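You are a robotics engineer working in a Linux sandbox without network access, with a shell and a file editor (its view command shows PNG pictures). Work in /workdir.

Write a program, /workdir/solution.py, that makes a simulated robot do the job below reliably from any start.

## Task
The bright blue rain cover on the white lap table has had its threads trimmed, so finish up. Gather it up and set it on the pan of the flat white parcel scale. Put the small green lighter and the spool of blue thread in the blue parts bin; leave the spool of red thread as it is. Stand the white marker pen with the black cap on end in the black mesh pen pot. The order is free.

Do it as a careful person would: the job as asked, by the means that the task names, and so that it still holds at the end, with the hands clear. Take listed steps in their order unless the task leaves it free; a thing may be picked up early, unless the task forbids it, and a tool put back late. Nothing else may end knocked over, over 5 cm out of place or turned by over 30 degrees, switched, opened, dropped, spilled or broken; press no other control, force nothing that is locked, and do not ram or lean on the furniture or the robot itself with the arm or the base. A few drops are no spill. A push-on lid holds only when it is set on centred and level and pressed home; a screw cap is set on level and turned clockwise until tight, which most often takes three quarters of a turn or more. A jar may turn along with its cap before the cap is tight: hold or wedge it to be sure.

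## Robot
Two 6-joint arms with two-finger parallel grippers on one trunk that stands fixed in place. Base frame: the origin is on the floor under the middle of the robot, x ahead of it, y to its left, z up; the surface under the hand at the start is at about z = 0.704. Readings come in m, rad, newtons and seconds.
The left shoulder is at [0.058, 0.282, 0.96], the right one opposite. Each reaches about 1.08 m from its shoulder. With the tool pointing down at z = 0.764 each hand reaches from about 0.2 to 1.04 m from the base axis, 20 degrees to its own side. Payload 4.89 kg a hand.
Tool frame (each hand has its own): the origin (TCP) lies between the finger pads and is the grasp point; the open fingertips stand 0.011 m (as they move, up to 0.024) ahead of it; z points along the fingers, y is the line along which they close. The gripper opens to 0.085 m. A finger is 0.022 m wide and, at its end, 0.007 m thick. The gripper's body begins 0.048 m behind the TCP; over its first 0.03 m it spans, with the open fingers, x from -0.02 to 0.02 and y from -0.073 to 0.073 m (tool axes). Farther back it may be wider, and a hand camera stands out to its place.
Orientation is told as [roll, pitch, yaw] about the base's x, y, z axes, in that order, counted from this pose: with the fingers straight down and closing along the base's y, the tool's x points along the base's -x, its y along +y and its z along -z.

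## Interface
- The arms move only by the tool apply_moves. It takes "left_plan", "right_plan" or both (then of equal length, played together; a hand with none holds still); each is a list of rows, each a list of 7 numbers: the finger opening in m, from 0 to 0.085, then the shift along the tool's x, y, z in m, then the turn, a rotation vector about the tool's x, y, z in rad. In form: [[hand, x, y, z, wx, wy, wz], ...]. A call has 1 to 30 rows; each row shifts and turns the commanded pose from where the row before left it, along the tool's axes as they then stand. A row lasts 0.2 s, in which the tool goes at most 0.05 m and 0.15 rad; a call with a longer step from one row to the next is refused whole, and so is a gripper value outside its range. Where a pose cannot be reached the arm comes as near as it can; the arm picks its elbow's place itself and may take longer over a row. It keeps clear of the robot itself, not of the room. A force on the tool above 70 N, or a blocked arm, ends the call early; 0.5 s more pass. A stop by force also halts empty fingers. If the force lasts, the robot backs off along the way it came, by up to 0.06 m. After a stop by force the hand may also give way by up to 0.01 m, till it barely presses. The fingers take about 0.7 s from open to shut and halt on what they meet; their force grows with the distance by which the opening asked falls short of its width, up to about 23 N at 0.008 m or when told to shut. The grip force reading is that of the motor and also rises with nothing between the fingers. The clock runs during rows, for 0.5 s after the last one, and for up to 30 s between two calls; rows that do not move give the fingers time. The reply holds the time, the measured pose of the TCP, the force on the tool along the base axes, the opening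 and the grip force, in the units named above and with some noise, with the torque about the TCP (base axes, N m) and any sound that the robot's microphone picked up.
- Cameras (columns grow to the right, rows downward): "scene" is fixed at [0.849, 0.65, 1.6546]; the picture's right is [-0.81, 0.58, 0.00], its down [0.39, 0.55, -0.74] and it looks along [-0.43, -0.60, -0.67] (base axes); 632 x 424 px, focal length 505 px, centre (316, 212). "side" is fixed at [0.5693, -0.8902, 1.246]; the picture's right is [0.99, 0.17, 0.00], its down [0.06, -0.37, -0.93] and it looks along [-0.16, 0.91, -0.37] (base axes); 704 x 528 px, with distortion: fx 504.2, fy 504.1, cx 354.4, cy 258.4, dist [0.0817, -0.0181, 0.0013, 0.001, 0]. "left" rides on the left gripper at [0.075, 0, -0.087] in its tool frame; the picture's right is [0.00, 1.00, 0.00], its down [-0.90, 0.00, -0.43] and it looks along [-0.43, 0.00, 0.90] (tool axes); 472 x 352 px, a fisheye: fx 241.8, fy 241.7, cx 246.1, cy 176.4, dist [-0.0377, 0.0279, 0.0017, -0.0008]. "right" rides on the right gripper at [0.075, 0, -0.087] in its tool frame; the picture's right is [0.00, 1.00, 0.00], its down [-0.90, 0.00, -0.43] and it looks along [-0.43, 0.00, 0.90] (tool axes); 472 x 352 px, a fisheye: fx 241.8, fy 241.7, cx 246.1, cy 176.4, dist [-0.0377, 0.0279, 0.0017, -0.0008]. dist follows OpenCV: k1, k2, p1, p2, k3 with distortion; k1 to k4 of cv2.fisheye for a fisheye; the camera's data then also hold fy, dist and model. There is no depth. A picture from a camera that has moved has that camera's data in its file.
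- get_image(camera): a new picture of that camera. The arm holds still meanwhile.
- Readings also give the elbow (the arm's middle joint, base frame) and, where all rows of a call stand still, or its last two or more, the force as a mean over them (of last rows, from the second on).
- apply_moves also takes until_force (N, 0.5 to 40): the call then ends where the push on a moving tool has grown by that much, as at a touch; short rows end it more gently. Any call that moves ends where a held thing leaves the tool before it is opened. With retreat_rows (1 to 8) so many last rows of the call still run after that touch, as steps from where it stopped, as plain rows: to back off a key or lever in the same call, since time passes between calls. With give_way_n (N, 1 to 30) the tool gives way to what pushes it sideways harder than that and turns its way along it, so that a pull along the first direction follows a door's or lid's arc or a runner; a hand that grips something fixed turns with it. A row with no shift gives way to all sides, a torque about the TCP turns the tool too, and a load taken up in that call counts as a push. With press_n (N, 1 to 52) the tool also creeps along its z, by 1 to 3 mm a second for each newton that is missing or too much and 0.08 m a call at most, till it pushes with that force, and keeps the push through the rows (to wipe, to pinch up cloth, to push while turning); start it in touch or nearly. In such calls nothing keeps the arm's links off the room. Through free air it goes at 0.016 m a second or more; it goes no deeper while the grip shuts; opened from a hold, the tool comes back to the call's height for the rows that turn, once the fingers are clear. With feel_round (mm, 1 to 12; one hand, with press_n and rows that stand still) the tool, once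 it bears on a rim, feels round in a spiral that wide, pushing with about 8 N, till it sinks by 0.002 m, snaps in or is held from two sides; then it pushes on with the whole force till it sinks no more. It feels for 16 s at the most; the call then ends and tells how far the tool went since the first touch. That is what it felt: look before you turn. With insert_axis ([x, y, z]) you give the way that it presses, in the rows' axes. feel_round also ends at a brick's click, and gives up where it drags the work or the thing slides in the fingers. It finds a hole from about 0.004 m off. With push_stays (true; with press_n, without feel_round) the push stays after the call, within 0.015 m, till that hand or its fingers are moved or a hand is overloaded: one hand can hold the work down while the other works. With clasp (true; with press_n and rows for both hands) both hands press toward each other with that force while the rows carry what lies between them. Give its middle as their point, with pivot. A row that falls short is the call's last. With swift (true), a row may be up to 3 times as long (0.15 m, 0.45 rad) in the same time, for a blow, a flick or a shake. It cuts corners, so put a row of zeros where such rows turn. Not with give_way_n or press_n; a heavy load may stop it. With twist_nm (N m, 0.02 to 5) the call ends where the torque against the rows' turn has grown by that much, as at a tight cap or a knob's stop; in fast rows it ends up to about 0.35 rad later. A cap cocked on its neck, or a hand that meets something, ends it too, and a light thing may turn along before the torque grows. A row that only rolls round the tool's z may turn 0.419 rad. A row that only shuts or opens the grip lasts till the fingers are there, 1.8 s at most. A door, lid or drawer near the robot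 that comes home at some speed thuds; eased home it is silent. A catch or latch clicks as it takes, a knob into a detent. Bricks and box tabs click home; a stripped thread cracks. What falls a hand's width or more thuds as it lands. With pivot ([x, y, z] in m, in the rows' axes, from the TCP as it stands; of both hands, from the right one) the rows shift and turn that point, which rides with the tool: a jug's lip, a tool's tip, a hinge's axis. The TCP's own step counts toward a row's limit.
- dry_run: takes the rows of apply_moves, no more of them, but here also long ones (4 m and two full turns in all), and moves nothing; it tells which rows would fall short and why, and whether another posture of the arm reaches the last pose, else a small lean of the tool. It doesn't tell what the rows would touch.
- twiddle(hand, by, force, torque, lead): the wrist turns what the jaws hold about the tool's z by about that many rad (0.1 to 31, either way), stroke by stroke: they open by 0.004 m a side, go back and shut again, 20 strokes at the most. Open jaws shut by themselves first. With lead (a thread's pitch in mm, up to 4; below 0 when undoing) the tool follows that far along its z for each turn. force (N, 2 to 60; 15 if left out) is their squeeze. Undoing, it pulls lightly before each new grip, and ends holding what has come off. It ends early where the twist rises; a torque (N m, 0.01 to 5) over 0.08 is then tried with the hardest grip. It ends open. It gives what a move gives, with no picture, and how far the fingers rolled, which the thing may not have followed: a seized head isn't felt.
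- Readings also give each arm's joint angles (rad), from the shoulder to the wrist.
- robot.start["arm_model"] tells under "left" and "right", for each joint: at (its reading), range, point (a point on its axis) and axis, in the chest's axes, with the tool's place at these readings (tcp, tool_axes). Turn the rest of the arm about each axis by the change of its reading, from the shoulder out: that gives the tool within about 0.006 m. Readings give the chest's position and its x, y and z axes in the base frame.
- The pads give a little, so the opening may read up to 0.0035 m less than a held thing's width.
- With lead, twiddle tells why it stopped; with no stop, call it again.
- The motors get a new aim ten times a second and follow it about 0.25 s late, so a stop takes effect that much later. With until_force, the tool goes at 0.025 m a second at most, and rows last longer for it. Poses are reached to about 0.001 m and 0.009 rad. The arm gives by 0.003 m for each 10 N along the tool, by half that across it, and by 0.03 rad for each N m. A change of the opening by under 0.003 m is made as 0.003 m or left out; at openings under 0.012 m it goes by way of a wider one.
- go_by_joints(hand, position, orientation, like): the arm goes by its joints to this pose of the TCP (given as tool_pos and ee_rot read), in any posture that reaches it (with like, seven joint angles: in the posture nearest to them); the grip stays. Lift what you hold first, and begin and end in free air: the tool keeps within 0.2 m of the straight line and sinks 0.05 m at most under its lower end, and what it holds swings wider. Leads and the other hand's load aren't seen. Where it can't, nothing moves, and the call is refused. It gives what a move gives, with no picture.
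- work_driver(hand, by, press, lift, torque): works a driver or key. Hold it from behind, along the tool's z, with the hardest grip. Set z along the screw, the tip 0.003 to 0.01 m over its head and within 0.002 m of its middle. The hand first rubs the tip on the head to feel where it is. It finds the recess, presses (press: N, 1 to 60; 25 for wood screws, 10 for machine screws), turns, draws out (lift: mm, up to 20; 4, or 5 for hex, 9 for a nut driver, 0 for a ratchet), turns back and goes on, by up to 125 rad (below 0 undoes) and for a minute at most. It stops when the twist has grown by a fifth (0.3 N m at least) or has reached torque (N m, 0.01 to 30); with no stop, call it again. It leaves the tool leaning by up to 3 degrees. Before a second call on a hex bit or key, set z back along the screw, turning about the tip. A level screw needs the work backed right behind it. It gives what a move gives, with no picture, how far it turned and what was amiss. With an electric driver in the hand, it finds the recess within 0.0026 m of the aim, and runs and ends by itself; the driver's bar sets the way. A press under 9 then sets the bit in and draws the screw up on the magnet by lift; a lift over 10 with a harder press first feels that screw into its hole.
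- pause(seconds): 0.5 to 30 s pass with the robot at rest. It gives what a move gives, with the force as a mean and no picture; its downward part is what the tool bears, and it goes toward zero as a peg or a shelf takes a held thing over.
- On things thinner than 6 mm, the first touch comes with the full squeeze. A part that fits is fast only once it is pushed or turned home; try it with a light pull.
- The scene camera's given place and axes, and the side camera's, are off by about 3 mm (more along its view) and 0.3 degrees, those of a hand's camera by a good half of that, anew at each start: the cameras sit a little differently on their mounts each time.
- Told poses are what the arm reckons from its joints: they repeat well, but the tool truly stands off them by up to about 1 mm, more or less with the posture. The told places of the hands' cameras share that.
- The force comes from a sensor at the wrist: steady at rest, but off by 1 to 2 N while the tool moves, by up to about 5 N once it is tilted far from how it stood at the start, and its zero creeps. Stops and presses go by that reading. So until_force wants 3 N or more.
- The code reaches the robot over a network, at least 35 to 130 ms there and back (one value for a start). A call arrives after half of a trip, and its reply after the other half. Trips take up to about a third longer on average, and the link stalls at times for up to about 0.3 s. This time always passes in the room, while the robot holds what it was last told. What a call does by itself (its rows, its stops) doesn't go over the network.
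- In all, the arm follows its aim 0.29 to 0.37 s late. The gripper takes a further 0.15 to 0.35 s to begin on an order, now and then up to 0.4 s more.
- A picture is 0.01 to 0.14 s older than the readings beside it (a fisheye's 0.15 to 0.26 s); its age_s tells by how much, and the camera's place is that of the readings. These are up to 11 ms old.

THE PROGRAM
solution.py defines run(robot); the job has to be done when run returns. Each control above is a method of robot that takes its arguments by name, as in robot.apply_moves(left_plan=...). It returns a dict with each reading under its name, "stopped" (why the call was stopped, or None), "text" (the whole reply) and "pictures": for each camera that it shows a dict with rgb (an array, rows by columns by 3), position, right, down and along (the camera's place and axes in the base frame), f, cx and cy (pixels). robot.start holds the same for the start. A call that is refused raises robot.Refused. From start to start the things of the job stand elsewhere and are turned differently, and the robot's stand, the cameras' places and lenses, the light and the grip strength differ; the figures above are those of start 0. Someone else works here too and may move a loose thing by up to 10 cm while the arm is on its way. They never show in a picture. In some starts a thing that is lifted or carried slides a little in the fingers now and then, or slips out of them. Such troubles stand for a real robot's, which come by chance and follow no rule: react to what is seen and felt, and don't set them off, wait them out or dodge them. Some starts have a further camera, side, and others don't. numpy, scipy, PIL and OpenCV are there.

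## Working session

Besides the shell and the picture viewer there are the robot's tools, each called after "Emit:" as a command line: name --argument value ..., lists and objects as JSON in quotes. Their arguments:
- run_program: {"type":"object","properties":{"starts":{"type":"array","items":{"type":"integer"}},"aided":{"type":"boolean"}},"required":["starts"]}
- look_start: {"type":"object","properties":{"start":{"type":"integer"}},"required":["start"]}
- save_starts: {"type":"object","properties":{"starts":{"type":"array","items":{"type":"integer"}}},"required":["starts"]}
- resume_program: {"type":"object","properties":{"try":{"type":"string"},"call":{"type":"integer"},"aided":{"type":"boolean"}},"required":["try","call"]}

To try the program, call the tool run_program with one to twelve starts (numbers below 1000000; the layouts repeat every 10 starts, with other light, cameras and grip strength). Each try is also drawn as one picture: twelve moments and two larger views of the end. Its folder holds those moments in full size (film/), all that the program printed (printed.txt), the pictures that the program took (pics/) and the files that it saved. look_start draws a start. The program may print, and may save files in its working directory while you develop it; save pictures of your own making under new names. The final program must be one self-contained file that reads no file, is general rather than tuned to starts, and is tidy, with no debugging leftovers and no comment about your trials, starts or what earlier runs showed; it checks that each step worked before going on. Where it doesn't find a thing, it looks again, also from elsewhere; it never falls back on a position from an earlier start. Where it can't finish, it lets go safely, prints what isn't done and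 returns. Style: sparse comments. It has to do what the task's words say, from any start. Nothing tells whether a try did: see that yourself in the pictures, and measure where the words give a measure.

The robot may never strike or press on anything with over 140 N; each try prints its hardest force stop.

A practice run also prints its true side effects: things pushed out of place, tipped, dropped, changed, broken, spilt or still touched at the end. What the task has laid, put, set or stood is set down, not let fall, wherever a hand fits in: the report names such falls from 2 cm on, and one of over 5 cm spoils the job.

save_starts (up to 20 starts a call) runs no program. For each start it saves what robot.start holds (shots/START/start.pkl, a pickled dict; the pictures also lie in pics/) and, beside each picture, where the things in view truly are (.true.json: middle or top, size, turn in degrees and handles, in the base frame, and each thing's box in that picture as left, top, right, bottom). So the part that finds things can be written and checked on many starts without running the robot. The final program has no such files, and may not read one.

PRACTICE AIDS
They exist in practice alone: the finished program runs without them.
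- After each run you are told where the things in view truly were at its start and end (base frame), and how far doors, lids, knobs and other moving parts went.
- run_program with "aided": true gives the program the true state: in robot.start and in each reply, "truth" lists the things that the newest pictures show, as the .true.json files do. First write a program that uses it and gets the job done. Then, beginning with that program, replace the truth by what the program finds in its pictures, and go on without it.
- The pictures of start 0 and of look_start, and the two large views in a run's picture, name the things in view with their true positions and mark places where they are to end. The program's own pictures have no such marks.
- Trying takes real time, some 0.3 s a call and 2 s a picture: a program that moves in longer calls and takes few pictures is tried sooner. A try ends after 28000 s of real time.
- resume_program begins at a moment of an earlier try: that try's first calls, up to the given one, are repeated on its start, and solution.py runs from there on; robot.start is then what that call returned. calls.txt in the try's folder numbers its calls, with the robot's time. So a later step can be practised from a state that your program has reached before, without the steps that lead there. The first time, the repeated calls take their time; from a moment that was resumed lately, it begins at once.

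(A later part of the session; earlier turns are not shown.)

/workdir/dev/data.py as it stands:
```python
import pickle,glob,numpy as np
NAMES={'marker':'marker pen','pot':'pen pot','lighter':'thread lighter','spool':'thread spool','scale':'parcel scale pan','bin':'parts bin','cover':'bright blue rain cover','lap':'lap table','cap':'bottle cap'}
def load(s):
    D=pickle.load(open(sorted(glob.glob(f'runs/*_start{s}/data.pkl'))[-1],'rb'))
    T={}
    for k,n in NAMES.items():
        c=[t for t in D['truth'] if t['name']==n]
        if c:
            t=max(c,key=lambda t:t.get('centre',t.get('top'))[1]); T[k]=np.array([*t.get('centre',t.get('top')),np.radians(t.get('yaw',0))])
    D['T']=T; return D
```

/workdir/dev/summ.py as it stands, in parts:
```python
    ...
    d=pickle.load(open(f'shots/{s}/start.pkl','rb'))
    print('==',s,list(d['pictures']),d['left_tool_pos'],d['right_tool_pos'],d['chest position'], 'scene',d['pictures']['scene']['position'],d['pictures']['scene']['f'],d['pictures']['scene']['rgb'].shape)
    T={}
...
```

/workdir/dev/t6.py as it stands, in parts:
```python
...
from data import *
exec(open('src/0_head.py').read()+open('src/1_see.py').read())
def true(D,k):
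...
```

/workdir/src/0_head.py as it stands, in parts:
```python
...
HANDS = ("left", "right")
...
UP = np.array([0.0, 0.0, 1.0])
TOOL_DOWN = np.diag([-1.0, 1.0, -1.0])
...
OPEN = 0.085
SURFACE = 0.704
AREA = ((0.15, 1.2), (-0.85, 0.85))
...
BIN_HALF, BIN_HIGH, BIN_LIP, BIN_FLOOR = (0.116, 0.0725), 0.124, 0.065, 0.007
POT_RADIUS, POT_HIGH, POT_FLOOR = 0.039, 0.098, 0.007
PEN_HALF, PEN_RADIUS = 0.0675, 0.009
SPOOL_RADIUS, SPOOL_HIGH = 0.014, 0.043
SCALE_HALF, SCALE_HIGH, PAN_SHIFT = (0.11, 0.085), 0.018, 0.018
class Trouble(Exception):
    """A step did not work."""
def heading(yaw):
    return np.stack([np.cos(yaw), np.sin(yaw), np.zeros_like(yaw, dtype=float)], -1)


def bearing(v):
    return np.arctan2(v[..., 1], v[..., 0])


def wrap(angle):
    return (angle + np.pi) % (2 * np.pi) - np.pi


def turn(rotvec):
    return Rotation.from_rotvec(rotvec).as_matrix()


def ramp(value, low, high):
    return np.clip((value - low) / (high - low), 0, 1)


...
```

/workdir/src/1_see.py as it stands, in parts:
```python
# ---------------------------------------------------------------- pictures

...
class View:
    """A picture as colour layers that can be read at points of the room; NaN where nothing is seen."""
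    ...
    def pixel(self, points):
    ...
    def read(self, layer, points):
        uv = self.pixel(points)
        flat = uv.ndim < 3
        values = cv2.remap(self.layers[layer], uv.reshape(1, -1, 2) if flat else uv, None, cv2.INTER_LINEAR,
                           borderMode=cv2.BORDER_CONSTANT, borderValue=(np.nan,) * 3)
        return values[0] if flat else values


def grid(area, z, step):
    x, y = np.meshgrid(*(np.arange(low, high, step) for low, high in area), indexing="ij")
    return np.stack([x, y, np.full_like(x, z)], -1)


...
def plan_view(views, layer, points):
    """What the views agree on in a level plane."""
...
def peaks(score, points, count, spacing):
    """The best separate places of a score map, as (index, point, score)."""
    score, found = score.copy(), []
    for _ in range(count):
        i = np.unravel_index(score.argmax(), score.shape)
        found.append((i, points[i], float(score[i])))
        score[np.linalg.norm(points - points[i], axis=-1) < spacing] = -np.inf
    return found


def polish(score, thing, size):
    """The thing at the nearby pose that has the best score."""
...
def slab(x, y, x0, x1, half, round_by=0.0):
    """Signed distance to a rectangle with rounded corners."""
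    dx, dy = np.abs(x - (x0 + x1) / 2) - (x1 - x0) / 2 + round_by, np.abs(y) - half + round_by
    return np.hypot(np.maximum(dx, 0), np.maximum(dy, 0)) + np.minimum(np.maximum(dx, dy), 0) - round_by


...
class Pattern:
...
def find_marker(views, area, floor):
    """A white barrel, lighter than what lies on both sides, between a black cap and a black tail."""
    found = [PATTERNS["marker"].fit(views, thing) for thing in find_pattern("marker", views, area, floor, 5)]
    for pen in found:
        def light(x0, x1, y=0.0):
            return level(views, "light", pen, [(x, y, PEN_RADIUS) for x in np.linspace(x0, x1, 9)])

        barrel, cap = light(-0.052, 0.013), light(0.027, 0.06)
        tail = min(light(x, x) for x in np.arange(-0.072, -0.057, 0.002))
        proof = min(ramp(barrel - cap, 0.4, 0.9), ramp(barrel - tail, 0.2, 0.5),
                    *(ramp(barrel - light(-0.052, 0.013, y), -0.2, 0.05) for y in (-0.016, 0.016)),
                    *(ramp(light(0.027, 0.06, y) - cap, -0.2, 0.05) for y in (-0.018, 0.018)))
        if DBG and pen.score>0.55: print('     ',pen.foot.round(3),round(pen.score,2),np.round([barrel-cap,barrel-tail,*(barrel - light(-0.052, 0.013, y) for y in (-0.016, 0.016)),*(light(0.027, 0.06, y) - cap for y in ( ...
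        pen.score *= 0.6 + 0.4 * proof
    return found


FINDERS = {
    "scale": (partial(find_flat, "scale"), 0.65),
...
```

```bash
cd /workdir && python3 - <<'E'
s=open('src/1_see.py').read().replace('DBG=1\n','')
a=s.index('        proof = min(ramp(barrel - cap');b=s.index('    return found\n\n\nFINDERS')
s=s[:a]+'''        sides = max(light(-0.052, 0.013, y) for y in (-0.016, 0.016))
        proof = min(ramp(barrel - cap, 0.4, 0.7), ramp(barrel - tail, 0.2, 0.5), ramp(barrel - sides, 0.04, 0.2))
        pen.score *= 0.6 + 0.4 * proof * (tail > 0)
'''+s[b:]
s=s.replace('''FINDERS = {''','''def cover_outline(views, area, z):
    """The cover-blue patches in a level plane, largest first, each as its points."""
    points = grid(area, z, 0.004)
    blue = ndimage.binary_closing(plan_view(views, "vivid", points) > 0.4, iterations=3)
    labels, count = ndimage.label(ndimage.binary_opening(ndimage.binary_fill_holes(blue), iterations=2))
    patches = [points[labels == i + 1] for i in range(count)]
    return sorted((p for p in patches if len(p) > 300), key=len, reverse=True)


FINDERS = {''')
open('src/1_see.py','w').write(s)
E
cat > src/2_room.py <<'E'
# ---------------------------------------------------------------- the room

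def surface_points(views):
    """Points of textured surfaces, from a sweep of level planes through the views."""
    heights = SURFACE + np.arange(-0.06, 0.44, 0.01)
    points, match = np.array([grid(AREA, z, 0.005) for z in heights], np.float32), []
    for plane in points:
        total, squares, count = 0.0, 0.0, 0.0
        for view in views:
            image = view.read("colour", plane)
            seen = cv2.erode(np.isfinite(image[..., 0]).astype(np.float32), np.ones((7, 7)))
            image = cv2.GaussianBlur(np.nan_to_num(image), (0, 0), 0.7)
            image -= cv2.blur(image, (7, 7))
            energy = np.einsum("ijk,ijk->ij", image, image)
            gain = seen / np.sqrt(cv2.blur(energy, (7, 7)) + 0.004)
            total, squares, count = total + image * gain[..., None], squares + energy * gain ** 2, count + seen
        pairs = np.einsum("ijk,ijk->ij", total, total) - squares
        match.append(cv2.blur(pairs, (7, 7)) / (count * (count - 1) + 12))
    match = np.array(match)
    points, match = points[match > 0.15], match[match > 0.15]
    votes, vetoes = np.zeros(len(points)), np.zeros(len(points))
    for view in views:
        shape = view.layers["light"].shape
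        u, v = np.clip(view.pixel(points).astype(int), 0, np.array(shape[::-1]) - 1).T
        seen = np.isfinite(view.layers["light"][v, u]) & (u > 0) & (v > 0)
        best = np.zeros(shape, np.float32)
        np.maximum.at(best, (v, u), match)
        best = cv2.dilate(best, np.ones((3, 3)))[v, u]
        votes += seen & (match > 0.8 * best)
        vetoes += seen & (match <= 0.8 * best)
    return points[(votes >= 4) & (votes >= vetoes)]


def commonest(heights, default):
    if len(heights) < 50:
        return default
    values, counts = np.unique(heights, return_counts=True)
    return float(heights[np.abs(heights - values[counts.argmax()]) < 0.015].mean())


# Solids of the things as (x0, x1, y, half width, rounding, top).
SOLIDS = {
    "bin": [(-0.117, 0.117, y, 0.003, 0, BIN_HIGH) for y in (-0.072, 0.072)]
           + [(0.111, 0.117, y, 0.006, 0, BIN_HIGH) for y in (-0.068, 0.068)]
           + [(-0.118, -0.105, 0, 0.075, 0, BIN_HIGH), (0.11, 0.118, 0, 0.075, 0, BIN_LIP)],
    "pot": [(-0.04, 0.04, 0, 0.04, 0.04, POT_HIGH)],
    "scale": [(-0.11, 0.11, 0, 0.085, 0.02, SCALE_HIGH)],
    "lighter": [(-0.048, 0.048, 0, 0.012, 0, 0.012)],
    "marker": [(-PEN_HALF, PEN_HALF, 0, PEN_RADIUS, 0, 2 * PEN_RADIUS)],
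    "spool": [(-0.014, 0.014, 0, 0.014, 0.014, SPOOL_HIGH)],
    "lying spool": [(-0.022, 0.022, 0, 0.014, 0, 2 * SPOOL_RADIUS)],
    "standing marker": [(-0.05, 0.05, 0, 0.05, 0.05, 0.145)],
    "heap": [(-0.085, 0.085, 0, 0.085, 0.085, 0.08)],
}


class Room:
    """The heights of bench and lap table, the tall clutter and the things that were found."""

    def __init__(self, views):
        points = surface_points(views)
        z = points[:, 2]
        self.floor = commonest(z[z < SURFACE + 0.08], SURFACE) - 0.003
        self.shelf = commonest(z[z > self.floor + 0.15], self.floor + 0.25)
        self.things = {}
        self.corner = np.array([AREA[0][0] - 0.3, AREA[1][0] - 0.1, self.floor])
        tall = np.round((points[z > self.floor + 0.14] - self.corner) / 0.01).astype(int)
        count = np.zeros((150, 190, 70), np.float32)
        np.add.at(count, tuple(tall.T), 1)
        solid = (count > 0) & (ndimage.uniform_filter(count, 3) * 27 > 14)
        solid = np.logical_or.accumulate(solid[..., ::-1], 2)[..., ::-1]
        self.field = 0.01 * (ndimage.distance_transform_edt(~solid) - ndimage.distance_transform_edt(solid))
        self.tall = points[z > self.floor + 0.14]

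    def clutter_gap(self, points, radii):
        cells = np.moveaxis((points - self.corner) / 0.01, -1, 0)
        return (ndimage.map_coordinates(self.field, cells, order=1, mode="nearest") - radii).min(-1)

    def thing_gap(self, points, radii, ignore=()):
        gap = np.full(points.shape[:-2], 1.0)
        for name, thing in self.things.items():
            if name not in ignore:
                x, y, z = np.moveaxis(thing.local(points), -1, 0)
                for x0, x1, y0, half, round_by, top in SOLIDS[thing.kind]:
                    out, over = slab(x, y - y0, x0, x1, half, round_by), z - top
                    away = np.hypot(np.maximum(out, 0), np.maximum(over, 0)) + np.minimum(np.maximum(out, over), 0)
                    gap = np.minimum(gap, (away - radii).min(-1))
        return gap


E
cat > src/3_arm.py <<'E'
# ---------------------------------------------------------------- the arms

def attitude(yaw, lean=0.0, toward=None):
    """Tool axes, turned by yaw from the start pose, then with the fingertips leaning toward a heading."""
    yaw, lean, toward = np.broadcast_arrays(yaw, lean, yaw if toward is None else toward)
    return turn(lean[..., None] * heading(toward - np.pi / 2)) @ turn(yaw[..., None] * UP) @ TOOL_DOWN


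def tip(opening):
    """How far the fingertips stand ahead of the TCP."""
    return 0.024 - 2.3 * (opening - 0.01) ** 2


def tcp_height(axes, opening):
    """Height of the TCP over a surface that the fingertips touch."""
    return tip(opening) * -axes[..., 2, 2] + 0.011 * np.abs(axes[..., 2, 0]) \
        + (opening / 2 + 0.007) * np.abs(axes[..., 2, 1])


def hand_balls(opening):
    """The hand as balls (x, y, z, radius) in the tool's axes."""
    balls = [(0, 0, z, 0.04) for z in (-0.125, -0.15, -0.18)] + [(0, 0, z, 0.052) for z in (-0.21, -0.25, -0.28)]
    balls += [(0.08, 0, -0.097, 0.023), (0.052, 0, -0.112, 0.009), (-0.042, 0, -0.092, 0.019), (-0.042, 0, -0.108, 0.019)]
    for s in (-1, 1):
        balls += [(x, s * (opening / 2 + 0.004), tip(opening) - z, 0.005) for x in (-0.007, 0.007) for z in (0.005, 0.02)]
        balls += [(0, s * (opening / 2 + 0.018), tip(opening) - 0.049, 0.013), (0, s * 0.018, -0.072, 0.023),
                  (0, s * (0.04 + 0.3 * opening), -0.048, 0.01),
                  (0, s * (0.058 + 0.05 * opening), -0.063 - 0.25 * opening, 0.007)]
    return np.array(balls)


class Arm:
    """One arm: its geometry, its readings and its moves. A pose is (position, axes) of the TCP."""

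    def __init__(self, robot, name):
        self.robot, self.name, self.reply = robot, name, robot.start
        self.order, self.load, self.hanging = OPEN, np.zeros((0, 4)), np.zeros((0, 4))
        model = robot.start["arm_model"][name]
        point, across = np.array(model["point"]), np.array(model["axis"][1])
        self.base = point[0] + robot.start["chest position"]
        self.offsets = (point - point[0]) @ across
        flat = point - np.outer(self.offsets, across)
        self.upper, self.fore, self.wrist = np.linalg.norm(flat[[3, 4, 6]] - flat[[1, 3, 4]], axis=1)
        self.hand = (model["tcp"] - point[5]) @ np.array(model["tool_axes"])[:, 2] * np.array(1.0)
        self.limits = np.array(model["range"])[[1, 3, 4]]

    @property
    def pose(self):
        axes = Rotation.from_euler("xyz", self.reply[f"{self.name}_ee_rot"]).as_matrix() @ TOOL_DOWN
        return np.array(self.reply[f"{self.name}_tool_pos"]), axes

    @property
    def opening(self):
        return self.reply[f"{self.name}_grip_width"]

    def facing(self, point):
        """Heading of the arm's plane when the wrist is at a point."""
        v = point - self.base
        return bearing(v) - np.arcsin(np.clip(self.offsets[6] / np.hypot(v[..., 0], v[..., 1]), -1, 1))

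    def posture(self, position, axes):
        """For poses: how far (rad) they stay from the joints' ends, and the links as balls."""
        centre = position - self.hand * axes[..., 2]
        angle = self.facing(centre)
        ahead, across = heading(angle), heading(angle + np.pi / 2)
        link = np.cross(axes[..., 2], across)
        bent = np.linalg.norm(link, axis=-1)
        link /= bent[..., None] + 1e-9
        wrist = centre - self.wrist * link
        out, up = ((wrist - self.base) * ahead).sum(-1), wrist[..., 2] - self.base[2]
        cosine = (out ** 2 + up ** 2 - self.upper ** 2 - self.fore ** 2) / (2 * self.upper * self.fore)
        bend = np.arccos(np.clip(cosine, -1, 1))
        lift = np.arctan2(out, up) - np.arctan2(self.fore * np.sin(bend), self.upper + self.fore * np.cos(bend))
        nod = lift + bend + np.pi / 2 - np.arctan2((link * ahead).sum(-1), link[..., 2])
        roll = np.arccos(np.clip(-(axes[..., 0] * link).sum(-1), -1, 1))
        room = [np.minimum(q - low, high - q) for q, (low, high) in zip((lift, bend, nod), self.limits)]
        slack = np.min(room + [2.95 - roll, bent - 0.2, 5 * (((centre - self.base) * ahead).sum(-1) - 0.09)], 0)
        elbow = self.base + self.upper * (np.sin(lift)[..., None] * ahead + np.cos(lift)[..., None] * UP)
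        end = wrist + (self.offsets[3] - self.offsets[6]) * across
        balls = [self.base + t * (elbow - self.base) + self.offsets[1] * across for t in (0.6, 0.8, 1)]
        balls += [(1 - t) * (elbow + self.offsets[3] * across) + t * end for t in np.linspace(0, 1, 6)]
        return slack, np.stack(balls + [wrist, (wrist + end) / 2], -2)

    def balls(self, position, axes, opening, load=None):
        """Centres and radii of links, hand and load at poses."""
        local = np.vstack([hand_balls(opening), self.load if load is None else load])
        links = self.posture(position, axes)[1]
        centres = [links, position[..., None, :] + local[:, :3] @ np.swapaxes(axes, -1, -2),
                   position[..., None, :] + self.hanging[:, :3]]
        return np.concatenate(centres, -2), np.concatenate([np.full(links.shape[-2], 0.06), local[:, 3], self.hanging[:, 3]])

    def within_reach(self, position, axes):
        """The position, drawn in toward the shoulder or out from it as far as needed."""
        out = heading(bearing(position - self.base))
        for shift in sorted(np.arange(-0.5, 0.25, 0.01), key=abs):
            if self.posture(position + shift * out, axes)[0] > 0.25:
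                return position + shift * out
        return position

    def between(self, a, b, shares):
        """Poses on the way from a to b that keep the wrist from winding up."""
        ends = []
        for position, axes in (a, b):
            swing = np.cross(-UP, axes[:, 2])
            swing *= np.arccos(np.clip(-axes[2, 2], -1, 1)) / (np.linalg.norm(swing) + 1e-9)
            facing = self.facing(position - self.hand * axes[:, 2])
            ends.append([*position, *swing, facing + wrap(bearing(-(turn(-swing) @ axes)[:, 0]) - facing)])
        ends = np.array(ends)
        mixed = ends[0] + np.outer(shares, ends[1] - ends[0])
        return mixed[:, :3], turn(mixed[:, 3:6]) @ turn(np.outer(mixed[:, 6], UP)) @ TOOL_DOWN

    def rows(self, a, b, shares, opening=None):
        positions, axes = self.between(a, b, shares)
        shifts = np.einsum("nji,nj->ni", axes[:-1], np.diff(positions, axis=0))
        turns = Rotation.from_matrix(np.swapaxes(axes[:-1], 1, 2) @ axes[1:]).as_rotvec()
        return np.column_stack([np.full(len(shifts), self.order if opening is None else opening), shifts, turns])

    def eased_rows(self, goal, step=0.048, at_least=2):
        rough = self.rows(self.pose, goal, np.linspace(0, 1, 21))
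        longest = max(np.linalg.norm(rough[:, 1:4], axis=1).max() / step, np.linalg.norm(rough[:, 4:], axis=1).max() / 0.14)
        t = np.linspace(0, 1, max(at_least, int(20 * 1.5 * longest) + 1) + 1)
        return self.rows(self.pose, goal, t * t * (3 - 2 * t))

    def play(self, rows, **options):
        """Runs rows and tells why they were stopped, if they were."""
        for i in range(0, len(rows), 30):
            self.reply = self.robot.apply_moves(**{f"{self.name}_plan": np.asarray(rows)[i:i + 30].tolist()}, **options)
            if self.reply["stopped"]:
                return self.reply["stopped"]
        return None

    def move(self, position, axes=None):
        goal = np.asarray(position), self.pose[1] if axes is None else axes
        stopped = self.play(self.eased_rows(goal, 0.048 if self.order > 0.01 else 0.035))
        if stopped or np.linalg.norm(self.pose[0] - goal[0]) > 0.015:
            raise Trouble(f"the {self.name} hand did not arrive: {stopped or 'out of reach'}")

    def feel(self, position, axes=None, force=4.0):
        """Goes slowly toward a place and tells whether it touched something on the way."""
        goal = np.asarray(position), self.pose[1] if axes is None else axes
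        count = int(np.linalg.norm(goal[0] - self.pose[0]) / 0.005) + 2
        return bool(self.play(self.rows(self.pose, goal, np.linspace(0, 1, count + 1)), until_force=force))

    def fingers(self, opening):
        self.order = opening
        self.play([[opening, 0, 0, 0, 0, 0, 0]] * 2)
        return self.opening

    def can_follow(self, poses, opening):
        """Asks the robot whether it gets through these poses without meeting itself."""
        poses = [self.pose] + list(poses)
        shares = np.linspace(0, 1, min(5, 30 // (len(poses) - 1)) + 1)
        rows = np.vstack([self.rows(a, b, shares, opening) for a, b in zip(poses, poses[1:])])
        try:
            return "fall short" not in self.robot.dry_run(**{f"{self.name}_plan": rows.tolist()})["text"]
        except self.robot.Refused:
            return False

    def picture(self):
        return View(self.robot.get_image(camera=self.name)["pictures"][self.name], self.opening)


E
cat > dev/t9.py <<'E'
import sys;sys.path.insert(0,'dev')
from t6 import *
exec(open('src/3_arm.py').read())
class R: pass
for s in (20,24,27):
    D=load(s);r=R();r.start=D['start'];A={h:Arm(r,h) for h in HANDS}
    print([(round(a.hand,3),a.upper.round(3),a.fore.round(3),a.wrist.round(3),a.offsets.round(3)) for a in A.values()])
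    for k in('cover','bin','pot'):
        P=D['close'][k];a=A[P['hand']];sl,b=a.posture(*P['pose']);print(k,sl.round(2),P['q'][P['hand']],b[3].round(3))
E
sed -i 's/ \* np.array(1.0)//' src/3_arm.py; python3 dev/t9.py; python3 dev/t6.py marker | cut -c1-70
```

```text
[(np.float64(0.242), np.float64(0.425), np.float64(0.392), np.float64(0.141), array([ 0.   , -0.138, -0.138, -0.007, -0.007, -0.134, -0.134])), (np.float64(0.242), np.float64(0.425), np.float64(0.392), np.float64(0.141), array([0.   , 0.138, 0.138, 0.007, 0.007, 0.134, 0.134]))]
cover 0.8 [0.326, 0.698, 0.0, 0.775, 1.862, 1.504, -0.155] [ 0.278 -0.339  1.315]
bin 0.46 [-0.216, -0.635, 0.0, 2.36, 1.723, 1.569, -0.288] [-0.229  0.349  1.263]
pot 0.42 [-0.103, -0.424, 0.0, 2.375, 1.953, 1.571, -0.187] [-0.163 -0.39   1.32 ]
[(np.float64(0.242), np.float64(0.425), np.float64(0.392), np.float64(0.141), array([ 0.   , -0.138, -0.138, -0.007, -0.007, -0.134, -0.134])), (np.float64(0.242), np.float64(0.425), np.float64(0.392), np.float64(0.141), array([0.   , 0.138, 0.138, 0.007, 0.007, 0.134, 0.134]))]
cover 0.8 [0.009, 0.522, 0.0, 1.063, 1.974, 1.503, -0.164] [ 0.235 -0.411  1.347]
bin 0.8 [-0.054, 0.897, 0.0, 0.632, 1.527, 1.578, -0.344] [0.351 0.429 1.269]
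pot 0.46 [0.185, -0.344, 0.0, 2.335, 2.0, 1.566, -0.36] [-0.131 -0.449  1.338]
[(np.float64(0.242), np.float64(0.425), np.float64(0.392), np.float64(0.141), array([ 0.   , -0.138, -0.138, -0.007, -0.007, -0.134, -0.134])), (np.float64(0.242), np.float64(0.425), np.float64(0.392), np.float64(0.141), array([0.   , 0.138, 0.138, 0.007, 0.007, 0.134, 0.134]))]
cover 0.68 [0.0, 0.951, 0.0, 0.316, 1.655, 1.503, -0.159] [ 0.352 -0.413  1.269]
bin 0.57 [-0.148, 1.04, 0.0, 0.068, 1.112, 1.571, -0.363] [0.35  0.456 1.269]
pot 0.79 [0.253, 0.08, 0.0, 1.97, 2.054, 1.573, 0.098] [ 0.052 -0.415  1.385]
marker
    2.0mm -1.4d 0.80/0.38  |   3.2mm -1.0d 0.84/0.34  2.4s 0.3s
    2.0mm -1.7d 0.79/0.37  |   4.8mm -0.6d 0.78/0.38  2.3s 0.3s
    1.9mm  0.6d 0.85/0.35  |   1.5mm  1.3d 0.83/0.38  2.3s 0.3s
    0.3mm -0.2d 0.79/0.38  |   2.1mm -0.1d 0.83/0.35  2.3s 0.2s
    3.3mm -1.4d 0.76/0.37  |   4.5mm -1.3d 0.79/0.43  2.3s 0.3s
    0.7mm  0.8d 0.71/0.37  |   2.7mm  0.2d 0.85/0.41  2.2s 0.3s
    5.8mm -0.4d 0.85/0.56  |   2.1mm -0.3d 0.87/0.37  2.3s 0.3s
    2.9mm -0.3d 0.79/0.55  |   0.5mm -0.2d 0.83/0.40  2.3s 0.3s
    3.0mm -1.1d 0.80/0.59  |   1.7mm -0.2d 0.88/0.38  2.2s 0.3s
    3.2mm -1.5d 0.81/0.50  |   5.7mm -1.3d 0.81/0.36  2.2s 0.3s
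```

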